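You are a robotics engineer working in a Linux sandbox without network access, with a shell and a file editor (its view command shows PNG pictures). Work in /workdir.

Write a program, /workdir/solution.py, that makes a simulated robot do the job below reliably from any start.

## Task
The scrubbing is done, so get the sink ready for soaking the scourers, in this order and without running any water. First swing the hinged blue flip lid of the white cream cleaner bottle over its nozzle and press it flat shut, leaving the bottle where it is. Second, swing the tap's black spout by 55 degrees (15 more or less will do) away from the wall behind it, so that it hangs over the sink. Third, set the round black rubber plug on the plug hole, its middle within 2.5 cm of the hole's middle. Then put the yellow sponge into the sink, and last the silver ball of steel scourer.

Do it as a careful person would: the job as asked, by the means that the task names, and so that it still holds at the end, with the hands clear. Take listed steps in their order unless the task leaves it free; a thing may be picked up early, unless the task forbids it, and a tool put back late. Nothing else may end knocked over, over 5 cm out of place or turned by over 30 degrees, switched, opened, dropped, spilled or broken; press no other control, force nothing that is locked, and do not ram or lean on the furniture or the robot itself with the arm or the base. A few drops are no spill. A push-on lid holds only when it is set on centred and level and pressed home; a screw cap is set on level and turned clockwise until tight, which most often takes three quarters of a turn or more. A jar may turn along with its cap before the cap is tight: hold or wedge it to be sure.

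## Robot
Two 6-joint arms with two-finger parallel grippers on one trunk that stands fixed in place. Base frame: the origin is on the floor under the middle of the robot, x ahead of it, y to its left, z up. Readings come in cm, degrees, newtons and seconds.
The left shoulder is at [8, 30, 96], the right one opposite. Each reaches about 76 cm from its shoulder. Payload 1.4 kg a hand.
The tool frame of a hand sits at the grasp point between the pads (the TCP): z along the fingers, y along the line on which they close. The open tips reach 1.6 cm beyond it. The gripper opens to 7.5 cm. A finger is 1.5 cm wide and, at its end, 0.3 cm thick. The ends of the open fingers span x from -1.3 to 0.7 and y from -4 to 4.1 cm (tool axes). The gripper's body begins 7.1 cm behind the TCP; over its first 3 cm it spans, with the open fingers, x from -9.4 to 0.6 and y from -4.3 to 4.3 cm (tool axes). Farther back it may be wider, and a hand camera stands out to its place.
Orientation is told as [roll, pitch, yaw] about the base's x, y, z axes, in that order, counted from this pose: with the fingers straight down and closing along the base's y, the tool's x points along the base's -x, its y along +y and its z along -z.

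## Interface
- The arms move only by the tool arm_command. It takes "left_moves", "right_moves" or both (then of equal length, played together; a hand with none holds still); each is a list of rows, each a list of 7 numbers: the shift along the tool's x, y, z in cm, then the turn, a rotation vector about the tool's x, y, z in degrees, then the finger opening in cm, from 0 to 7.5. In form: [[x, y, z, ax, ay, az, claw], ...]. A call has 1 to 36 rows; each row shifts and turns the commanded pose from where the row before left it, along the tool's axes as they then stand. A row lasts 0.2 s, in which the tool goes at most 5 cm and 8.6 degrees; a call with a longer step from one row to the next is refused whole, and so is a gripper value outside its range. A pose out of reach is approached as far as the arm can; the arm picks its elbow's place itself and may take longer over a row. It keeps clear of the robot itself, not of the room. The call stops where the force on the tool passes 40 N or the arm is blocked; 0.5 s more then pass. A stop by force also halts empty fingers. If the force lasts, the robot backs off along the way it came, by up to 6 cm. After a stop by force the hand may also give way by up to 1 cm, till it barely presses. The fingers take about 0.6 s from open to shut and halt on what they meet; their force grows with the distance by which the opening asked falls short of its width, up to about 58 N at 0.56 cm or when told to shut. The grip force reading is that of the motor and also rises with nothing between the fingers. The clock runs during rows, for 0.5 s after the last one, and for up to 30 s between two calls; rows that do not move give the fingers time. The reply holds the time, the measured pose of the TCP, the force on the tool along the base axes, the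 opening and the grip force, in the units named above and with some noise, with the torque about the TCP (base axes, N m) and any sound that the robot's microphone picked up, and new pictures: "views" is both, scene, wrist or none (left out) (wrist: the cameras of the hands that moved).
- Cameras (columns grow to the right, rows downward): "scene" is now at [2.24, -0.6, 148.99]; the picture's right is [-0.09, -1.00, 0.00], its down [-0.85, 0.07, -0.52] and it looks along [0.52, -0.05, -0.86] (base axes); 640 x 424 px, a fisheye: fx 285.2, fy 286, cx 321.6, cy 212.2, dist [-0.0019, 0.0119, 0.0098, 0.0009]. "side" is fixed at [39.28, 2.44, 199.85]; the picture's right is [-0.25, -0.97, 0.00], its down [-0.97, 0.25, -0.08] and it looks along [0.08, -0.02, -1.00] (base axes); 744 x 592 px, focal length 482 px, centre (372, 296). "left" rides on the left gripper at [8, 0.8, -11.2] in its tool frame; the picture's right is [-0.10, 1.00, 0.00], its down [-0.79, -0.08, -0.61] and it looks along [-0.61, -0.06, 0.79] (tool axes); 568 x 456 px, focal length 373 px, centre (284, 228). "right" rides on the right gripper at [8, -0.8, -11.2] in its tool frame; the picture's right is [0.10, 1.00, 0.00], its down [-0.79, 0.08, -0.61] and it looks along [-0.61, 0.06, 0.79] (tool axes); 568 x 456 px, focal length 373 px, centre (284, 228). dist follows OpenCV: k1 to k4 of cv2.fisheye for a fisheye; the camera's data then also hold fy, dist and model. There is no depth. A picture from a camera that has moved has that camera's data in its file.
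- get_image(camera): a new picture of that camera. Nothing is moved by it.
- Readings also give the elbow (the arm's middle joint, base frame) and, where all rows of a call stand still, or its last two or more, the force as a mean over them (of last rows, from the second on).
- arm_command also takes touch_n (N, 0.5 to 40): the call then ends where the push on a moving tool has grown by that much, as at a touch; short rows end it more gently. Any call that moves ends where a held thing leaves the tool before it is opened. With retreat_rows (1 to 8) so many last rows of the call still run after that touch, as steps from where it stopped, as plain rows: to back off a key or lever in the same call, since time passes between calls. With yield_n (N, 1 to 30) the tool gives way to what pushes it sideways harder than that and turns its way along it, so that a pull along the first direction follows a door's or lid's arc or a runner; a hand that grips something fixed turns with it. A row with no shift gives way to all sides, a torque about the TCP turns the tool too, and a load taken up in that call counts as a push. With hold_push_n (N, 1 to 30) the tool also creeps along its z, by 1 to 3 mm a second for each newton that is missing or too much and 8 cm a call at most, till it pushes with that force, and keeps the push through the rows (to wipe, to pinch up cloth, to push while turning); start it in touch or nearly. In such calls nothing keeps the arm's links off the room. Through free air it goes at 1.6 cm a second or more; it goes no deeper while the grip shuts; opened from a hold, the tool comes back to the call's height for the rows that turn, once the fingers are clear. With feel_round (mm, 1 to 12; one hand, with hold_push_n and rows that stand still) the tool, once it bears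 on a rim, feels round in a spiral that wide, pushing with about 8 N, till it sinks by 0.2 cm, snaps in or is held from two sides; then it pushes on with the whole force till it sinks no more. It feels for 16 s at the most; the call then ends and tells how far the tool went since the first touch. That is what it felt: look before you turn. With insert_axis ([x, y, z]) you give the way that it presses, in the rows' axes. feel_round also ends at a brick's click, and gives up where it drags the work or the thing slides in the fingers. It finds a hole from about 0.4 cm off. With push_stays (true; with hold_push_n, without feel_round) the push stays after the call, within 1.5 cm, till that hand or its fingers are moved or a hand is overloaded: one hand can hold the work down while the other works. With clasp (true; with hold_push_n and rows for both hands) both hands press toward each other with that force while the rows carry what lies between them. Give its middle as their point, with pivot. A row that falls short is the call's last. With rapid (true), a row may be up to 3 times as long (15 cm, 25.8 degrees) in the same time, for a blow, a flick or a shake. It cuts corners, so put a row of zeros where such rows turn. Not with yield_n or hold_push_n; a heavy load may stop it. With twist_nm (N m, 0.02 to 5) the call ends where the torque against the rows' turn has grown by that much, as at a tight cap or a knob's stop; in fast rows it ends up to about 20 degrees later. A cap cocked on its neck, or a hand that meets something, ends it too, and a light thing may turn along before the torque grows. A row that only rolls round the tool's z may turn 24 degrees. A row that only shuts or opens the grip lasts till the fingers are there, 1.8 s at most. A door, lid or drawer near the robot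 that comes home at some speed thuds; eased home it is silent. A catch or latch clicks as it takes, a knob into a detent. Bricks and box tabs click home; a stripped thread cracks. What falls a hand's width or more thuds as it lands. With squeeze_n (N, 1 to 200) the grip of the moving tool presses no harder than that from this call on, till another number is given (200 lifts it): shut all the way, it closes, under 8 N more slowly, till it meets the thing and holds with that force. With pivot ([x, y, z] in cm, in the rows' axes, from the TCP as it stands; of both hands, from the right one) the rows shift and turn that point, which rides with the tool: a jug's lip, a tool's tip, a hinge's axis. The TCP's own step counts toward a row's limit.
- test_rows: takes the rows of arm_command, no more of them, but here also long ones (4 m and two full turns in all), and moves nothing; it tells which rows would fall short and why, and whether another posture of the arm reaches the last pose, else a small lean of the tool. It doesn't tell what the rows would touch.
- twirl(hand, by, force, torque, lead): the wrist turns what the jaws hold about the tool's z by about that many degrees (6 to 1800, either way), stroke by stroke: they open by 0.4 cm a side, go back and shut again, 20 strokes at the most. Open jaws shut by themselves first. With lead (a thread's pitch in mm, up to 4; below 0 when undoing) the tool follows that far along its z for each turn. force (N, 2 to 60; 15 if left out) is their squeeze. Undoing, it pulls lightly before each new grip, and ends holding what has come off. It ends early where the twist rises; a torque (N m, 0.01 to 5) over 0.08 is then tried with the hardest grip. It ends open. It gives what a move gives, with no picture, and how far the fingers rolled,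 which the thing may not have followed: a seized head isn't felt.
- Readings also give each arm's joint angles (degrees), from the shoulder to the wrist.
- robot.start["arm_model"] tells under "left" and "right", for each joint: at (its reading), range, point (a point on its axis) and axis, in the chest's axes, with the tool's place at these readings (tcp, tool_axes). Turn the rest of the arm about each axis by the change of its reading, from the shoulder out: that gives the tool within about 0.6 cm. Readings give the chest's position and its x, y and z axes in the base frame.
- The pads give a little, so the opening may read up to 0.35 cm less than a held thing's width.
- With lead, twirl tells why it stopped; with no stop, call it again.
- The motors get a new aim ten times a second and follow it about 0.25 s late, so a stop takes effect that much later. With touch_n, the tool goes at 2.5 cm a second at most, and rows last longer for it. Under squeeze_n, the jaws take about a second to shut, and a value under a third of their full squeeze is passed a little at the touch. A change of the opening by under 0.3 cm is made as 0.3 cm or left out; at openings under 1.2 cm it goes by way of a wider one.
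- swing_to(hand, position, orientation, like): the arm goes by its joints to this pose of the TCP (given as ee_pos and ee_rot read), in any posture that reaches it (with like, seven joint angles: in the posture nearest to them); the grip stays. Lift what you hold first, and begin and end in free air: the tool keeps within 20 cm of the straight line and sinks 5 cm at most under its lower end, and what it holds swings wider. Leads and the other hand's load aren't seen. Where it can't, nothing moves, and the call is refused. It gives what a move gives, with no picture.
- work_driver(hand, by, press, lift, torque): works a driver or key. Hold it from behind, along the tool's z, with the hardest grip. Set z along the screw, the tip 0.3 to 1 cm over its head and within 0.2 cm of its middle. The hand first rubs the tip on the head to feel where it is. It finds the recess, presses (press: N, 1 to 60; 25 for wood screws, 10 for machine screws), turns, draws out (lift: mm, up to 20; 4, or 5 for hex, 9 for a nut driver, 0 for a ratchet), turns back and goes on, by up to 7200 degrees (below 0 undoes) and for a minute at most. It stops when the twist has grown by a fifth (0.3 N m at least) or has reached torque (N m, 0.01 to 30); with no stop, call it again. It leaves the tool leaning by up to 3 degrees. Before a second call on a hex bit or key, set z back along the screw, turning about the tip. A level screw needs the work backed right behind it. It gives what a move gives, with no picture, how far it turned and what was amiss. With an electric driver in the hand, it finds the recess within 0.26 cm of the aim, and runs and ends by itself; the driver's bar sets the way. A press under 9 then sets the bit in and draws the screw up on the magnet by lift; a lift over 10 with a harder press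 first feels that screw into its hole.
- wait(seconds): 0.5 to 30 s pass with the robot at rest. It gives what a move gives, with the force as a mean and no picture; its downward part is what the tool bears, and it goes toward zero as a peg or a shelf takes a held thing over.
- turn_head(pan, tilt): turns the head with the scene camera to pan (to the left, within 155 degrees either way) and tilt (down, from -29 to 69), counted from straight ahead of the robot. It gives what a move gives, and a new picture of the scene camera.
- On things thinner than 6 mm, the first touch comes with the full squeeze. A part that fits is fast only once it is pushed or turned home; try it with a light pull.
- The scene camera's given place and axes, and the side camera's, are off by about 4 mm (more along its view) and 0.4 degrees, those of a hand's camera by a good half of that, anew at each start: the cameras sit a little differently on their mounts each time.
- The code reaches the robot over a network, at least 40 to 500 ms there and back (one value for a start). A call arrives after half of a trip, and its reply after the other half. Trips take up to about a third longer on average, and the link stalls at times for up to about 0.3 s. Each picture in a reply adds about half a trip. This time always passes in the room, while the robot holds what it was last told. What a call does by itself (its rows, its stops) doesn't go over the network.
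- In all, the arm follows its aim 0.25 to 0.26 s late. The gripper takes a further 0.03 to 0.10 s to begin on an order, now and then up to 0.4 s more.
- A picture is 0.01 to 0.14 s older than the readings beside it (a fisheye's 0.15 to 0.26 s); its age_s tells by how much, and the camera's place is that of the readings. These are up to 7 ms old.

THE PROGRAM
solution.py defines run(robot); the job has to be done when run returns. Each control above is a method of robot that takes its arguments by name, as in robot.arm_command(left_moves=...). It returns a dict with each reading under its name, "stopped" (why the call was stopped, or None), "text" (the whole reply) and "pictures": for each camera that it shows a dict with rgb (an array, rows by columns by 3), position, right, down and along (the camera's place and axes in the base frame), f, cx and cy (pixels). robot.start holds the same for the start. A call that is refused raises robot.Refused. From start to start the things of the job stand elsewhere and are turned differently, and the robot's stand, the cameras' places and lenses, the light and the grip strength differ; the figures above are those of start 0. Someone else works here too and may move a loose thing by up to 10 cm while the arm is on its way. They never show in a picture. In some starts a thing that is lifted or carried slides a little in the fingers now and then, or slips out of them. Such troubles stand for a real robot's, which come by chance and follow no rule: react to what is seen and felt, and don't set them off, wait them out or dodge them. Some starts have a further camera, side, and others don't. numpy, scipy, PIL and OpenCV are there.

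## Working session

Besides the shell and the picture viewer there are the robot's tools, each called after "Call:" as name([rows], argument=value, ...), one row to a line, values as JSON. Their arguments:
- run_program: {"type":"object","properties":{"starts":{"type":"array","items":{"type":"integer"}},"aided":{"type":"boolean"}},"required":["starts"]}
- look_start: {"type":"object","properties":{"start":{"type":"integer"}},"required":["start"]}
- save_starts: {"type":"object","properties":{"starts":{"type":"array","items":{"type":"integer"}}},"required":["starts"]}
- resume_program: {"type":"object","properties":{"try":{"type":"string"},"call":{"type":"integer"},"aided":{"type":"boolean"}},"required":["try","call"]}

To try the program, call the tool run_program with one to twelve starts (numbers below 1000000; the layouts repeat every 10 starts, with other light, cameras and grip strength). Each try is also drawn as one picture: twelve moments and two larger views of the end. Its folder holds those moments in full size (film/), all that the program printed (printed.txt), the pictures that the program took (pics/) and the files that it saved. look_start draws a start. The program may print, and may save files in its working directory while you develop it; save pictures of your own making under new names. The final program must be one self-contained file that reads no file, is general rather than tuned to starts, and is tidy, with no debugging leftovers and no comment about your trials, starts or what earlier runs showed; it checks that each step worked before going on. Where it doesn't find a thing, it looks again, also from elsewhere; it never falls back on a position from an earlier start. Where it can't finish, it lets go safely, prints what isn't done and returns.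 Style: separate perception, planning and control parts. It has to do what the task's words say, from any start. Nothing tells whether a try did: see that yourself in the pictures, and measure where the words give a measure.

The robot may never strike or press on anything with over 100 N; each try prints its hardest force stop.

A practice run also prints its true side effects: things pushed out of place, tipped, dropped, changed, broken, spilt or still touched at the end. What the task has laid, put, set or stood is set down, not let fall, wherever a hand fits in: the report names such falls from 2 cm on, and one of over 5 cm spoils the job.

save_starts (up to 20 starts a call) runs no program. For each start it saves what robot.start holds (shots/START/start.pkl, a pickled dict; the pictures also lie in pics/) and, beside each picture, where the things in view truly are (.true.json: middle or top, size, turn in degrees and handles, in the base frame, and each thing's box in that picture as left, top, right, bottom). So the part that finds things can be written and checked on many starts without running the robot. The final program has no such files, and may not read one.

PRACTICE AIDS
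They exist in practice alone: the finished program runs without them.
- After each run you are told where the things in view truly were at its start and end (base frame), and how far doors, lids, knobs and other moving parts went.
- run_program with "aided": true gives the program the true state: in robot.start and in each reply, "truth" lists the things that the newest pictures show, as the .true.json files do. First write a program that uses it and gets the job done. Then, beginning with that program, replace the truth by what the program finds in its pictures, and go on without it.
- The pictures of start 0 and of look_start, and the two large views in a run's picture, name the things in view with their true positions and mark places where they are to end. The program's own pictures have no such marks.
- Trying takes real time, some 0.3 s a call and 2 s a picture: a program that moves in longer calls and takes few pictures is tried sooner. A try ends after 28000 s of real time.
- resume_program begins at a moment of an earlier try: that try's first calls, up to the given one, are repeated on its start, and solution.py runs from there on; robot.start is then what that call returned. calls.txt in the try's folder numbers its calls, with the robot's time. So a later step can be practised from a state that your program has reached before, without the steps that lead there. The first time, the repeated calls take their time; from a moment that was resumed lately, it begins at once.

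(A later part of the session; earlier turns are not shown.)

View /workdir/runs/030_start190/film.png

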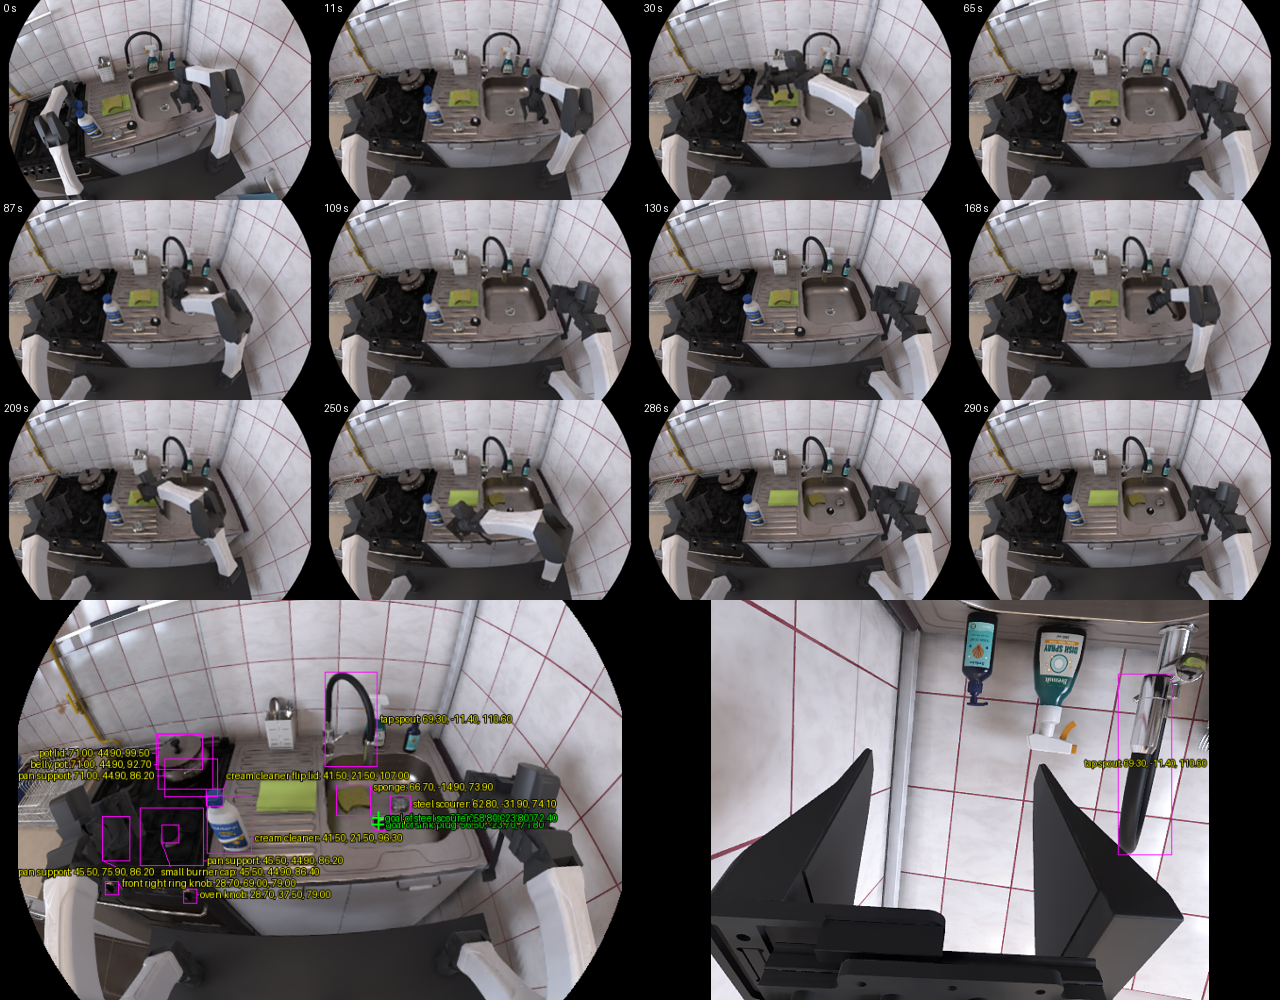

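View /workdir/runs/030_start189/film.png

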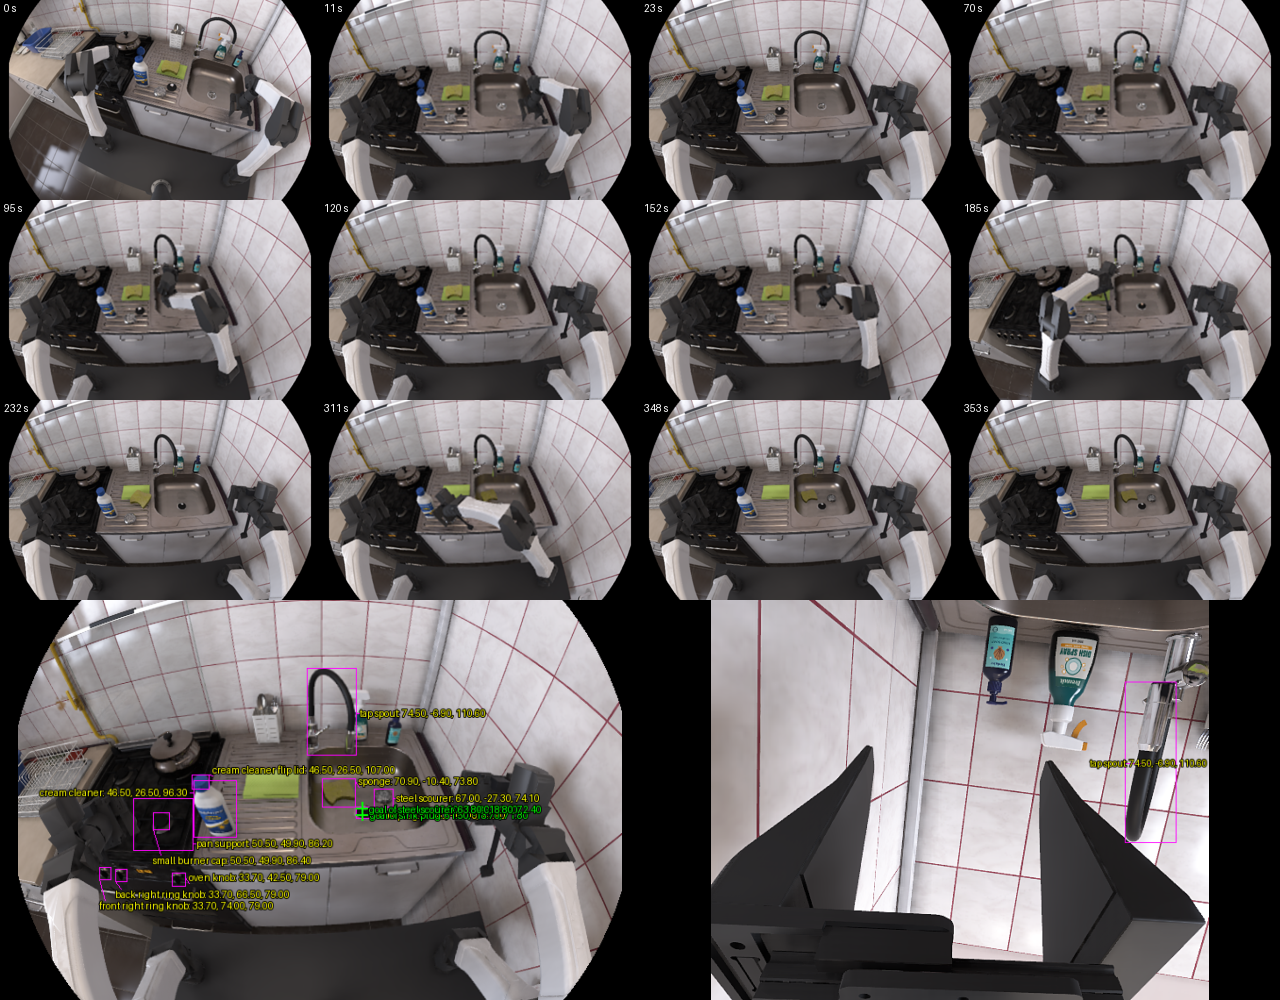

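```bash
cd /workdir && sed -n 420,900p solution.py
```

```text
            mask = self._mask(mirrored) & ~mask
            covered += 0.85 * cv2.mean(self.support, mask)[0] * cv2.countNonZero(mask)
        return covered / self.total

    def agreement(self, patches):
        """From -1 to 1: the mean evidence under what is in sight of the outline."""
        return cv2.mean(self.evidence, self._mask(patches) & (self.evidence != 0))[0]


def walls(camera, bottom, top):
    """The side faces, between two rings of points, that are turned toward the camera."""
    faces = np.stack([bottom, top, np.roll(top, -1, axis=0), np.roll(bottom, -1, axis=0)], axis=1)
    outward = np.cross(faces[:, 3] - faces[:, 0], faces[:, 1] - faces[:, 0])
    return faces[np.sum(outward * (camera.position - faces[:, 0]), axis=-1) > 0]


def fit_fingers(camera, pose, gap):
    """How far a hand's camera sits from where it is told to be, in the tool frame, or None."""
    axes, image = tool_axes(pose), brightness(camera)
    share = np.linspace(0.0, len(FINGER_OUTLINE) - 1.0, 30)
    outline = np.stack([np.interp(share, np.arange(len(FINGER_OUTLINE)), v) for v in FINGER_OUTLINE.T], axis=-1)
    fingers = (outline + [0, gap / 2, 0]) * np.array([[[1, -1, 1]], [[1, 1, 1]]])

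    def score(shifts, width):
        _, rise = across_rim(camera, image, pose[:3] + (fingers - shifts[:, None, None]) @ axes.T, width)
        return np.tanh(rise[..., 1:-1]).mean(axis=(1, 2))

    shift, _ = search(partial(score, width=4.0), np.zeros(3), [0.9] * 3, [0.15] * 3, rounds=2)
    shift, quality = search(partial(score, width=1.2), shift, [0] * 3, [0.08] * 3)
    return shift if quality > 0.3 else None


def finger_mask(camera, pose, gap):
    """The pixels that a hand's own fingers and body cover."""
    outline = np.vstack([FINGER_OUTLINE, [(1.0, 3.0, -5.5), (1.0, 3.0, -7.0), (-4.5, 0.0, -6.0)]]) + [0, gap / 2, 0]
    body = np.array([(1.2, -9, -5.4), (1.2, 9, -5.4), (1.2, 9, -10.5), (1.2, -9, -10.5)])
    mask = np.zeros(camera.shape, np.uint8)
    for points in (outline, outline * [1, -1, 1], body):
        cv2.fillPoly(mask, [np.int32(camera.project(pose[:3] + points @ tool_axes(pose).T))], 1)
    return cv2.dilate(mask, np.ones((9, 9), np.uint8)) > 0


def sphere_mask(camera, centres, radii):
    mask = np.zeros(camera.shape, np.uint8)
    for centre, radius in zip(centres, radii):
        cv2.circle(mask, np.int32(camera.project(centre)), int(radius * camera.pixels_per_cm(centre)), 1, -1)
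    return mask > 0


def find_unit(camera):
    """The sink unit, by the dark inside of its bowl's rim and by its spout; or None."""
    image = brightness(camera, 1.2)
    grid = np.stack(np.meshgrid(np.arange(-25, 25, 0.1), np.arange(-25, 25, 0.1), [COUNTER_Z - 0.4]), axis=-1)
    rim = grid[np.abs(Kitchen(np.zeros(3), 0.0).past_rim(grid)) < 0.05]
    rim = rim[np.argsort(bearing(rim))][::len(rim) // 44]

    def score(tried, width):
        rims = rim @ turn_z(tried[:, 2]).transpose(0, 2, 1) + tried[:, None] * [1, 1, 0]
        pixels, rise = across_rim(camera, image, rims, width)
        return seen_mean(camera, pixels, np.tanh(rise / 0.3))

    guesses = [search(partial(score, width=5.0), [x, y, 0.0], [7.5, 10.5, 30], [1.5, 1.5, 6], rounds=2)
               for x, y in product((43, 58, 73), (-44, -23, -2, 19))]
    for guess, _ in sorted(guesses, key=lambda found: -found[1]):
        best, quality = search(partial(score, width=2.5), guess, [0, 0, 0], [0.6, 0.6, 2])
        kitchen = Kitchen(np.array([*best[:2], DRAIN_Z]), best[2])
        kitchen.spout = find_spout(camera, kitchen) if quality > 0.3 else None
        if kitchen.spout:
            return kitchen
    return None


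def find_spout(camera, kitchen):
    """The spout, by its dark arch in front of the tiles; or None."""
    image, tap = brightness(camera), kitchen.from_unit(TAP_AT)
    line = Spout(np.zeros(3), 0.0).line(19)
    line = np.vstack([np.linspace(line[0], line[1], 6)[1:-1], line[1:-1], line[-1:] + UP])

    def score(tried):
        pixels = camera.project(line @ turn_z(tried[:, 2]).transpose(0, 2, 1) + tried[:, None] * [1, 1, 0])
        along = np.gradient(pixels, axis=1)
        side = along[..., ::-1] * [1, -1] / (np.linalg.norm(along, axis=-1, keepdims=True) + 1e-9)
        flanks = [sample(image, pixels + s * side) for s in (-6.0, -2.5, 2.5, 6.0)]
        ridge = np.minimum(flanks[0], flanks[3]) - (flanks[1] + flanks[2] + sample(image, pixels)) / 3
        off_tap = np.sum((tried[:, :2] - tap[:2]) ** 2, axis=1)
        return seen_mean(camera, pixels, np.tanh(ridge / 1.2)) - off_tap / 10

    best, quality = search(score, [*tap[:2], kitchen.yaw - 150.0], [1.5, 1.5, 70], [0.5, 0.5, 2.5])
    return Spout(np.array([*best[:2], 0.0]), best[2]) if quality > 0.35 else None


def fit_nozzle(camera, spout):
    """The middle of the nozzle as a hand's camera has it, or None."""
    image, middle = brightness(camera), spout.nozzle(np.mean(NOZZLE_Z))
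    side = heading(bearing(middle - camera.position) + 90.0)
    half = (NOZZLE_Z[1] - NOZZLE_Z[0]) / 2

    def band(radius, low, high):
        edge = np.linspace(low, high, 10)[:, None] * UP
        return np.vstack([edge + radius * side, edge[::-1] - radius * side])

    def score(tried, width):
        def rise(offsets):
            pixels, values = across_rim(camera, image, tried[:, None, :3] + leaning(offsets, tried[:, 3:]), width)
            return pixels, np.tanh(values / 0.5)

        mouth, tube = rise(circle(NOZZLE_RADIUS - 0.1, -half, 20)), rise(band(SPOUT_RADIUS, half + 0.5, half + 3.5))
        pixels, sleeve = rise(band(NOZZLE_RADIUS, 0.5 - half, half - 1.0))
        collar = [mean_at(camera, image, tried[:, None, :3] + leaning(circle(0.3, z, 4), tried[:, 3:]))
                  for z in (half - 0.2, half + 1.8)]
        return (seen_mean(camera, *mouth) + seen_mean(camera, *tube) + seen_mean(camera, pixels, np.abs(sleeve))
                + 0.3 * np.tanh(collar[0] - collar[1])) / 3.3 - lean_cost(tried[:, 3:])

    best, _ = search(partial(score, width=7.0), [*middle, 0, 0], [3.5, 3.5, 2.5, 0, 0], [0.5, 0.35, 0.5, 2, 2], 4)
    best, quality = search(partial(score, width=2.0), best, [0] * 5, [0.3, 0.15, 0.2, 1.5, 1.5])
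    return best[:3] if quality > 0.35 else None


def cap_patches(camera, bottle, lean=(0.0, 0.0)):
    """The blue faces of the cap and its lid."""
    ring = circle(CAP_RADIUS, 0.0, 20)
    level = ring @ turn_z(bottle.yaw).T
    across = ring[:, 1:2] * heading(bottle.yaw + 90.0)
    lid = [bottle.on_lid(HINGE_OUT - ring[:, :1], out, bottle.angle) + across - bottle.top
           for out in (0.0, LID_THICKNESS)]
    low, high, inner, outer = bottle.top + leaning(
        np.vstack([level - CAP_HEIGHT * UP, level, *lid]), np.array([lean])).reshape(4, -1, 3)
    return [walls(camera, low, high), walls(camera, inner, outer), inner, outer,
            *([high] if camera.position[2] > bottle.top[2] else [])]


def find_bottle(camera, kitchen):
    """The cleaner, by its blue cap over a white shoulder and a blue label; or None."""
    blue, image = blueness(camera), brightness(camera)
    white = np.clip((image - np.median(image[image > 3.0])) / 0.2, -1, 1) - np.maximum(blue, 0)

    def score(tried):
        tops = np.pad(tried, ((0, 0), (0, 1)), constant_values=CAP_Z)[:, None]
        near = heading(bearing(camera.position - tops))
        return (mean_at(camera, blue, tops + circle(1.6, 0.0, 8)) + mean_at(camera, blue, tops + 2 * near - UP) / 2
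                + mean_at(camera, white, tops + 2.3 * near + circle(1.0, -4.0, 6))
                + mean_at(camera, blue, tops + 2.3 * near + circle(1.2, -10.5, 6)) / 2) / 3

    place, quality = search(score, kitchen.from_unit([-2.0, 22.0, 0.0])[:2], [26, 46], [0.6, 0.6], rounds=2)
    if quality < 0.5:
        return None
    top = np.array([*place, CAP_Z])
    if kitchen.bottle is not None and kitchen.bottle.angle < OPEN_LID:
        return replace(kitchen.bottle, top=top)         # the hinge's side only shows while the lid is wide open
    silhouette = Silhouette(camera, blue, top + UP, 6.0)

    def bottle(v):
        return Bottle(np.array([*v[:2], CAP_Z]), wrap(v[2]), OPEN_LID)

    return bottle(search(lambda tried: np.array([silhouette.score(cap_patches(camera, bottle(v))) for v in tried]),
                         [*place, 0], [0, 0, 180], [0.3, 0.3, 10], rounds=5, cloud=50)[0])


def fit_bottle(camera, bottle):
    """The cap and the lid's angle as a hand's camera has them, or None."""
    blue = blueness(camera)
    silhouette = Silhouette(camera, blue, bottle.top, 8.0)

    def patches(v):
        return cap_patches(camera, Bottle(v[:3], v[3], max(v[4], 0.0)), v[5:])

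    def score(tried):
        return (np.array([silhouette.score(patches(v)) for v in tried])
                - lean_cost(tried[:, 5:]) - ((tried[:, 3] - bottle.yaw) / 100) ** 2)

    ring = circle(CAP_RADIUS - 0.3, -CAP_HEIGHT / 2, 16)
    ring = ring[ring @ (camera.position - bottle.top) > 0]
    lids = [bottle.on_lid(np.array([[1.2], [2.2], [3.2]]), LID_THICKNESS / 2, angle) - bottle.top
            for angle in range(0, 141, 20)]
    neck = 1.8 * heading(bearing(camera.position - bottle.top) + np.array([-50, 0, 50])) - (CAP_HEIGHT + 0.9) * UP

    def rough_score(tops):
        at = partial(mean_at, camera, blue)
        return (2 * at(tops[:, None] + ring) + np.max([at(tops[:, None] + lid) for lid in lids], axis=0)
                - at(tops[:, None] + neck) - np.sum((tops - bottle.top) ** 2, axis=1) / 50)

    top, _ = search(rough_score, bottle.top, [3] * 3, [0.3] * 3, rounds=2)
    best, _ = search(score, [*top, bottle.yaw, 75, 0, 0], [0, 0, 0, 0, 75, 0, 0],
                     [0.4, 0.4, 0.3, 6, 7.5, 2, 2], rounds=12, cloud=100)
    return Bottle(best[:3], best[3], max(best[4], 0.0)) if silhouette.agreement(patches(best)) > 0.6 else None


def resting_places(camera, kitchen):
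    """The points of the unit's top and of the bowl's floor, before the tap, that this camera has in plain sight."""
    xs, ys = np.arange(UNIT_X[0] + 2, TAP_AT[0] - 6, 0.6), np.arange(UNIT_Y[0] + 2, UNIT_Y[1] - 3, 0.6)
    places = kitchen.from_unit(list(product(xs, ys, [0.0])))
    top, floor = (places[kitchen.past_rim(places) > 0] + COUNTER_Z * UP,
                  places[kitchen.past_rim(places) < -3] + FLOOR_Z * UP)
    past_near_rim = kitchen.past_rim(camera.on_level(camera.project(floor), COUNTER_Z)) < 0
    places = np.vstack([top, floor[past_near_rim]])
    bodies = [(np.linspace(a, b, 6), np.full(6, radius)) for a, b, radius in kitchen.capsules(tuple(SIZES))]
    behind = sphere_mask(camera, *map(np.concatenate, zip(*bodies)))
    pixels = camera.project(places + 1.5 * UP)
    return places[camera.sees(pixels) & (sample(behind.astype(np.float32), pixels) < 0.5)]


def plug_score(camera, image, tried, width):
    """A dark disc with a sharp rim, and a bright knob over its middle."""
    def at(offsets):
        return tried[:, None, :3] + leaning(offsets, tried[:, 3:])

    pixels, rise = across_rim(camera, image, at(circle(PLUG_RADIUS, 0.3, 36)), width)
    inner = np.median(sample(image, camera.project(at(circle(PLUG_RADIUS - 0.7, 0.4, 12)))), axis=-1)
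    knob = mean_at(camera, image, at(circle(KNOB_RADIUS / 2, PLUG_HEIGHT - 0.3, 6)))
    return (0.75 * seen_mean(camera, pixels, np.tanh(rise / 0.5)) + 0.25 * np.tanh(knob - inner)
            - lean_cost(tried[:, 3:]))


def scourer_score(camera, cues, tried):
    """A patch that is rougher and of a cooler grey than its surroundings."""
    middles = tried + SCOURER_HEIGHT / 2 * UP
    inner = camera.project(np.concatenate([ball_rims(camera, middles, s, 12) for s in (0.35, 0.6, 0.85)], axis=1))
    outer = camera.project(ball_rims(camera, middles, 1.25, 20))
    return sum(np.tanh(np.percentile(sample(cue, inner), 30, axis=-1) - np.median(sample(cue, outer), axis=-1))
               for cue in cues) / len(cues)


def find_plug(camera, kitchen):
    places = resting_places(camera, kitchen)
    tried = np.pad(places, ((0, 0), (0, 2)))
    scores = plug_score(camera, brightness(camera), tried, 2.0)
    return Thing("plug", places[np.argmax(scores)]) if scores.max() > 0.55 else None


def find_scourer(camera, kitchen):
    places = resting_places(camera, kitchen)
    places = places[np.linalg.norm(places - kitchen.drain, axis=1) > DRAIN_RADIUS + 1]
    rgb, image = cv2.GaussianBlur(camera.rgb, (0, 0), 1.0) + 10, brightness(camera, 1.0)
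    vivid = np.clip(np.log(rgb.max(axis=2) / rgb.min(axis=2)) - 0.3, 0.0, 0.5)
    dark = np.clip(np.median(image[image > 3.0]) - image - 0.5, 0.0, 0.5)
    scores = scourer_score(camera, (roughness(camera, 1.2) / 1.5, coolness(camera)), places)
    scores -= 3 * mean_at(camera, vivid + dark, places[:, None] + circle(2.0, 2.0, 12))
    return Thing("scourer", places[np.argmax(scores)]) if scores.max() > 0.45 else None


def sponge_patches(camera, sponge, lean=(0.0, 0.0)):
    outline = np.pad(SPONGE_OUTLINE, ((0, 0), (0, 1)))
    outline = (outline[::-1] * [1, -1, 1] if sponge.flipped else outline) @ turn_z(sponge.yaw).T
    bottom, top = sponge.base + leaning(
        np.vstack([outline, outline + SPONGE_HEIGHT * UP]), np.array([lean])).reshape(2, -1, 3)
    return [walls(camera, bottom, top), top]


def find_sponge(camera, kitchen):
    yellow, places = sponginess(camera), resting_places(camera, kitchen)
    base = places[np.argmax(mean_at(camera, yellow, places[:, None] + np.vstack(
        [circle(radius, SPONGE_HEIGHT, 10) for radius in (1.5, 3.5, 4.5)])))]
    silhouette = Silhouette(camera, yellow, base, 11.0)
    fits = []
    for flipped in (False, True):
        def sponge(v):
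            return Thing("sponge", np.array([*v[:2], base[2] + 0.4]), wrap(v[2]), flipped)

        def score(tried):
            return np.array([silhouette.score(sponge_patches(camera, sponge(v))) for v in tried])

        best, quality = search(score, [*base[:2], 0], [0.8, 0.8, 180], [0.8, 0.8, 12], rounds=5, cloud=50)
        fits.append((quality, sponge(best)))
    quality, found = max(fits, key=lambda fit: fit[0])
    return found if quality > 0.4 and silhouette.agreement(sponge_patches(camera, found)) > 0.4 else None


def fit_plug(camera, plug, span, by_colour=0.5, least=0.35):
    """First by its darkness; then by the rubber's own shade and colour, which tell it from its shadow.

    In the bowl it may lean on the rounded edge of the floor; the place given is the one under its knob.
    """
    image, cool, may_lean = brightness(camera, 1.0), coolness(camera), plug.base[2] < SUNK_Z
    rough, _ = search(partial(plug_score, camera, image, width=7.0), [*plug.base, 0, 0],
                      [span, span, min(span, 1.8), 0, 0], [0.3, 0.3, 0.45, 2, 2], rounds=3)
    rubber = camera.project(rough[:3] + circle(PLUG_RADIUS - 1.1, DISC_HEIGHT, 24))
    shade, warmth = image - np.median(sample(image, rubber)), np.median(sample(cool, rubber)) - cool
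    unlike = (1 - by_colour) * np.tanh(np.hypot(shade / 0.45, warmth / 2.5)) + by_colour * np.clip(warmth / 1.2, 0, 1)
    disc, knob = circle(PLUG_RADIUS, 0.0, 48), circle(KNOB_RADIUS, PLUG_HEIGHT - KNOB_HEIGHT, 16)
    away = heading(bearing(rough[:3] - camera.position))
    for ring, height in ((disc, DISC_HEIGHT), (knob, KNOB_HEIGHT)):
        ring[ring @ away > 0, 2] += height

    def score(tried, width):
        rims = [tried[:, None, :3] + leaning(ring, tried[:, 3:]) for ring in (disc, knob)]
        pixels, rise = across_rim(camera, image, rims[1], width)
        return (seen_mean(camera, *across_rim(camera, unlike, rims[0], width))
                - 0.1 * seen_mean(camera, pixels, np.tanh(rise / 0.5))
                - (0.15 if may_lean else 1.0) * lean_cost(tried[:, 3:]))

    def fit_from(lean):
        near, _ = search(partial(score, width=5.0), [*rough[:3], *lean], [2.4, 2.4, 1.6, 0, 0], [0.3, 0.3, 0.3, 4, 4])
        return search(partial(score, width=2.0), near, [0] * 5, [0.15, 0.15, 0.15, 2, 2], rounds=10)

    leans = [(0.0, 0.0), *circle(18.0, 0.0, 6)[:, :2]] if may_lean else [(0.0, 0.0)]
    best, quality = max(map(fit_from, leans), key=lambda fit: fit[1])
    stem = np.array([(PLUG_HEIGHT - KNOB_HEIGHT) * UP])
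    return Thing("plug", best[:3] + (leaning(stem, best[None, 3:]) - stem)[0, 0]) if quality > least else None


def plug_off_drain(camera, drain):
    """How far the plug lies beside the plug hole, or None; its height is taken from the hole's.

    The chrome ring has the rubber's colour, so only the shade tells them apart.
    """
    plug = fit_plug(camera, Thing("plug", drain + 0.4 * UP), 3.0, by_colour=0.0, least=0.44)
    return plug and apart(camera.on_level(camera.project(plug.base), drain[2] + 0.4), drain)


def fit_scourer(camera, scourer, span):
    """Its outline is faint from close by, so the fit keeps the nearer to the guess the smaller the span is."""
    image, cool = brightness(camera, 1.0), coolness(camera)
    cues = (roughness(camera, 2.5) / 1.5, cool)

    def score(tried, width):
        rims = ball_rims(camera, tried + SCOURER_HEIGHT / 2 * UP, count=64)
        pixels, rise = across_rim(camera, image, rims, width)
        edge = np.tanh(np.abs(rise) / 0.3) - np.tanh(2 * across_rim(camera, cool, rims, width + 1)[1])
        return (seen_mean(camera, pixels, edge) + 0.5 * scourer_score(camera, cues, tried)
                - np.sum((tried - scourer.base) ** 2, axis=1) / span ** 3.5)

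    best, _ = search(partial(score, width=5.0), scourer.base, [span, span, 1.5], [0.3] * 3, rounds=3)
    best, quality = search(partial(score, width=2.0), best, [0.5] * 3, [0.12] * 3)
    return Thing("scourer", best) if quality > 0.4 + 0.15 * span else None


def fit_sponge(camera, sponge, span):
    """From afar the sponge looks much the same each way round, so a first close look tries all four.

    Later looks see it nearly edge-on, which tells little of its distance, so they keep near the guess.
    """
    silhouette = Silhouette(camera, sponginess(camera), sponge.base, 10.0 + span)

    def score(tried, flipped):
        outlines = (sponge_patches(camera, Thing("sponge", v[:3], v[3], flipped), v[4:]) for v in tried)
        return (np.array([silhouette.score([sides, top], [sides - SPONGE_HEIGHT * UP]) for sides, top in outlines])
                - lean_cost(tried[:, 4:]) / 4 - np.sum((tried[:, :3] - sponge.base) ** 2, axis=1) / (2 * span) ** 4)

    fits = []
    for turn, flipped in product((0, 180), (False, True)) if span > 2.0 else [(0, sponge.flipped)]:
        best, quality = search(partial(score, flipped=flipped), [*sponge.base, sponge.yaw + turn, 0, 0],
                               [span, span, 0, 0, 0, 0], [0.7, 0.7, 0.6, 4, 2, 2], rounds=14, cloud=100)
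        fits.append((quality, Thing("sponge", best[:3], wrap(best[3]), flipped, best[4:])))
    quality, found = max(fits, key=lambda fit: fit[0])
    return found if quality > 0.6 else None


def shows_sponge_at(camera, point):
    """Whether the sponge fills much of what is in sight right round a point."""
    near = sphere_mask(camera, [point], [1.8]) & ~camera.hidden
    return bool(near.any() and np.mean(sponginess(camera)[near] > 0) > 0.3)


def fit_drain(camera, drain):
    """The middle of the plug hole's chrome ring as a hand's camera has it, or None."""
    rough, image = roughness(camera, 2.0), brightness(camera)

    def strainer(tried):
        return (mean_at(camera, rough, tried[:, None, :3] + np.vstack([circle(r, -0.3, 10) for r in (0.8, 1.8)]))
                - mean_at(camera, rough, tried[:, None, :3] + circle(DRAIN_RADIUS + 1.0, 0.0, 16)))

    def score(tried):
        rims = tried[:, None, :3] + leaning(circle(DRAIN_RADIUS, 0.0, 48), tried[:, 3:])
        pixels, rise = across_rim(camera, image, rims, 1.5)
        return seen_mean(camera, pixels, np.tanh(np.abs(rise) / 0.15)) + 0.2 * strainer(tried) - lean_cost(tried[:, 3:])

    best, quality = search(strainer, drain, [5, 5, 0], [0.4, 0.4, 0.01], rounds=2)
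    best, _ = search(score, [*best, 0, 0], [1.5, 1.0, 1.6, 0, 0], [0.12, 0.12, 0.2, 2, 2])
    return best[:3] if quality > 0.7 else None


FINDERS = {"plug": find_plug, "sponge": find_sponge, "scourer": find_scourer}
FITTERS = {"plug": fit_plug, "sponge": fit_sponge, "scourer": fit_scourer}

# ======================================================================================
# Planning
# ======================================================================================

WANTED_GAP = 3.5                        # room between the arm and anything else, where it can be had
LEAST_SLACK = 0.9                       # reach that is kept in hand for corrections
FULL_OPENING = 7.5
LIFT = 4.0                              # a thing is raised and lowered straight over this height


class ArmModel:
    """Closed-form kinematics of one arm, and the spheres that cover it."""

    def __init__(self, description, chest, side):
        points = np.array(description["point"]) + chest
        axes = np.array(description["tool_axes"])
        wrist = points[6] + axes[2] * ((points[5] - points[6]) @ axes[2])
        self.side = side
        self.foot = points[0] * [1, 1, 0]
        self.shoulder = np.array([apart(points[1], points[0]), points[1][2]])
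        self.upper = np.linalg.norm(points[3] - points[1])
        self.fore = np.linalg.norm(points[4] - points[3])
        self.link = np.linalg.norm(wrist - points[4])
        self.wrist_in_tool = axes @ (wrist - chest - description["tcp"])
        self.ranges = np.delete(description["range"], 2, axis=0)
        bend = np.arccos((points[3] - points[1]) @ (points[4] - points[3]) / (self.upper * self.fore))
        self.crank = description["at"][3] - np.degrees(bend)

    def facing(self, point):
        return float(bearing(np.asarray(point)[:3] - self.foot))

    def chain(self, poses):
        """The joints' angles; a point on the axis and the axis of the first four; the reach to spare."""
        axes = tool_axes(poses)
        wrist = poses[..., :3] + axes @ self.wrist_in_tool
        swing = bearing(wrist - self.foot)
        out, across = heading(swing), heading(swing + 90.0)
        fingers = axes[..., 2]
        pitch = np.arctan2(np.sum(fingers * out, -1), fingers[..., 2]) % (2 * np.pi)
        link = np.sin(pitch)[..., None] * out + np.cos(pitch)[..., None] * UP
        shoulder, end = self.foot + self.shoulder[0] * out + self.shoulder[1] * UP, wrist - self.link * link
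        span = np.linalg.norm(end - shoulder, axis=-1)

        def corner(a, b, opposite):
            return np.arccos(np.clip((a ** 2 + b ** 2 - opposite ** 2) / (2 * a * b), -1, 1))

        lean = np.arctan2(np.sum((end - shoulder) * out, -1), (end - shoulder)[..., 2])
        lean -= corner(self.upper, span, self.fore)
        bend = np.pi - corner(self.upper, self.fore, span) + np.radians(self.crank)
        nod = np.pi / 2 + np.arcsin(np.clip(np.sum(fingers * across, -1), -1, 1))
        roll = np.pi - np.arccos(np.clip(np.sum(np.cross(link, across) * axes[..., 0], -1), -1, 1))
        angles = np.degrees(np.stack([np.radians(swing), lean, bend, pitch - lean - bend, nod, roll], axis=-1))
        elbow = shoulder + self.upper * (np.sin(lean)[..., None] * out + np.cos(lean)[..., None] * UP)
        return (angles, np.stack([self.foot + 0 * end, shoulder, elbow, end], axis=-2),
                np.stack([UP + 0 * end, across, across, across], axis=-2), self.upper + self.fore - span)

    def slack(self, poses):
        """How far the arm is from full stretch in cm, or from a joint's end in steps of 5 degrees."""
        angles, _, _, spare = self.chain(poses)
        margins = np.minimum(angles - self.ranges[:, 0], self.ranges[:, 1] - angles)
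        return np.minimum(spare, margins[..., 1:].min(axis=-1) / 5.0)

    def cover(self, poses, opening, load):
        """Spheres over hand, arm and load (x, y, z, radius in the tool frame)."""
        rows = [(*self.wrist_in_tool, 4.0), (-4.4, 0, -12.5, 3.6), (2.0, 0, -14, 1.2), (5.0, 0, -13, 1.2),
                (8.6, 0.8 if self.side == "left" else -0.8, -12, 2.0), *load]
        for s in (-1, 1):
            y = s * opening / 2
            rows += [(-0.3, y + 0.2 * s, 0.9, 0.6), (-0.8, y + 0.5 * s, -2, 1.3),
                     (-1.4, y + 1.1 * s, -5, 1.9), (-4.6, y + 1.1 * s, -5.8, 1.9), (-7.8, y + 1.1 * s, -7.0, 2.1),
                     (-2.0, 2.3 * s, -9, 2.7), (-7.0, 2.3 * s, -9, 2.7)]
        rows = np.array(rows, dtype=float)
        hand = poses[..., None, :3] + np.einsum("...ij,kj->...ki", tool_axes(poses), rows[:, :3])
        _, joints, axes, _ = self.chain(poses)
        elbow, end, wrist, across = joints[..., 2:3, :], joints[..., 3:, :], hand[..., :1, :], axes[..., 3:, :]
        share = np.linspace(0.0, 1.0, 6)[:, None]
        forearm = elbow + share * (end - elbow) + np.cross(end - elbow, across) / self.fore * np.array(
            [[0.5], [3.5], [3.5], [2.7], [1.5], [0.0]])
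        motor = wrist + np.cross(wrist - end, across) / self.link * np.array([[4.0], [7.3]])
        radii = np.concatenate([rows[:, 3], [6.0, 5.0, 4.5, 4.2, 4.5, 4.8], [4.2, 4.5]])
        return np.concatenate([hand, forearm, motor], axis=-2), radii


def free_space(kitchen, points, ignore=()):
    """The distance from points to the nearest obstacle."""
    x, y, z = np.moveaxis(kitchen.to_unit(points), -1, 0)
    top = COUNTER_Z + np.clip(y - UNIT_Y[1], 0.0, 2.0)
    q = np.stack([kitchen.past_rim(points) + BOWL_FILLET, FLOOR_Z + BOWL_FILLET - z], axis=-1)
    cavity = BOWL_FILLET - np.linalg.norm(np.maximum(q, 0), axis=-1) - np.minimum(q.max(-1), 0)
    room = np.minimum.reduce([np.maximum.reduce([z - top, UNIT_X[0] - x, cavity]),
                              UNIT_X[1] - x, y - SIDE_WALL_Y])
    for a, b, radius in kitchen.capsules(ignore):
        share = np.clip((points - a) @ (b - a) / ((b - a) @ (b - a)), 0.0, 1.0)
        room = np.minimum(room, np.linalg.norm(points - a - share[..., None] * (b - a), axis=-1) - radius)
    return room


def hazard(arm, kitchen, poses, opening, ignore=(), load=()):
    """A cost for each pose: it grows as room or reach runs out, and is endless where they do."""
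    (centres, radii), slack = arm.cover(poses, opening, load), arm.slack(poses)
    gaps = free_space(kitchen, centres, ignore) - radii
    cost = np.sum(np.maximum(WANTED_GAP - gaps, 0.0) ** 2, axis=-1) / 4
    cost += 5 * np.sum(np.maximum(1.2 - gaps[..., radii > 1.8], 0.0) ** 2, axis=-1)
    cost += 3 * np.maximum(2.2 - slack, 0.0) ** 2
    if load:                            # what slips out should land on the unit, not on the floor
        cost += np.maximum(UNIT_X[0] + 8.0 - kitchen.to_unit(poses[..., :3])[..., 0], 0.0) ** 2 / 4
    return np.where((gaps.min(-1) < -0.3) | (slack < LEAST_SLACK), np.inf, cost)
```

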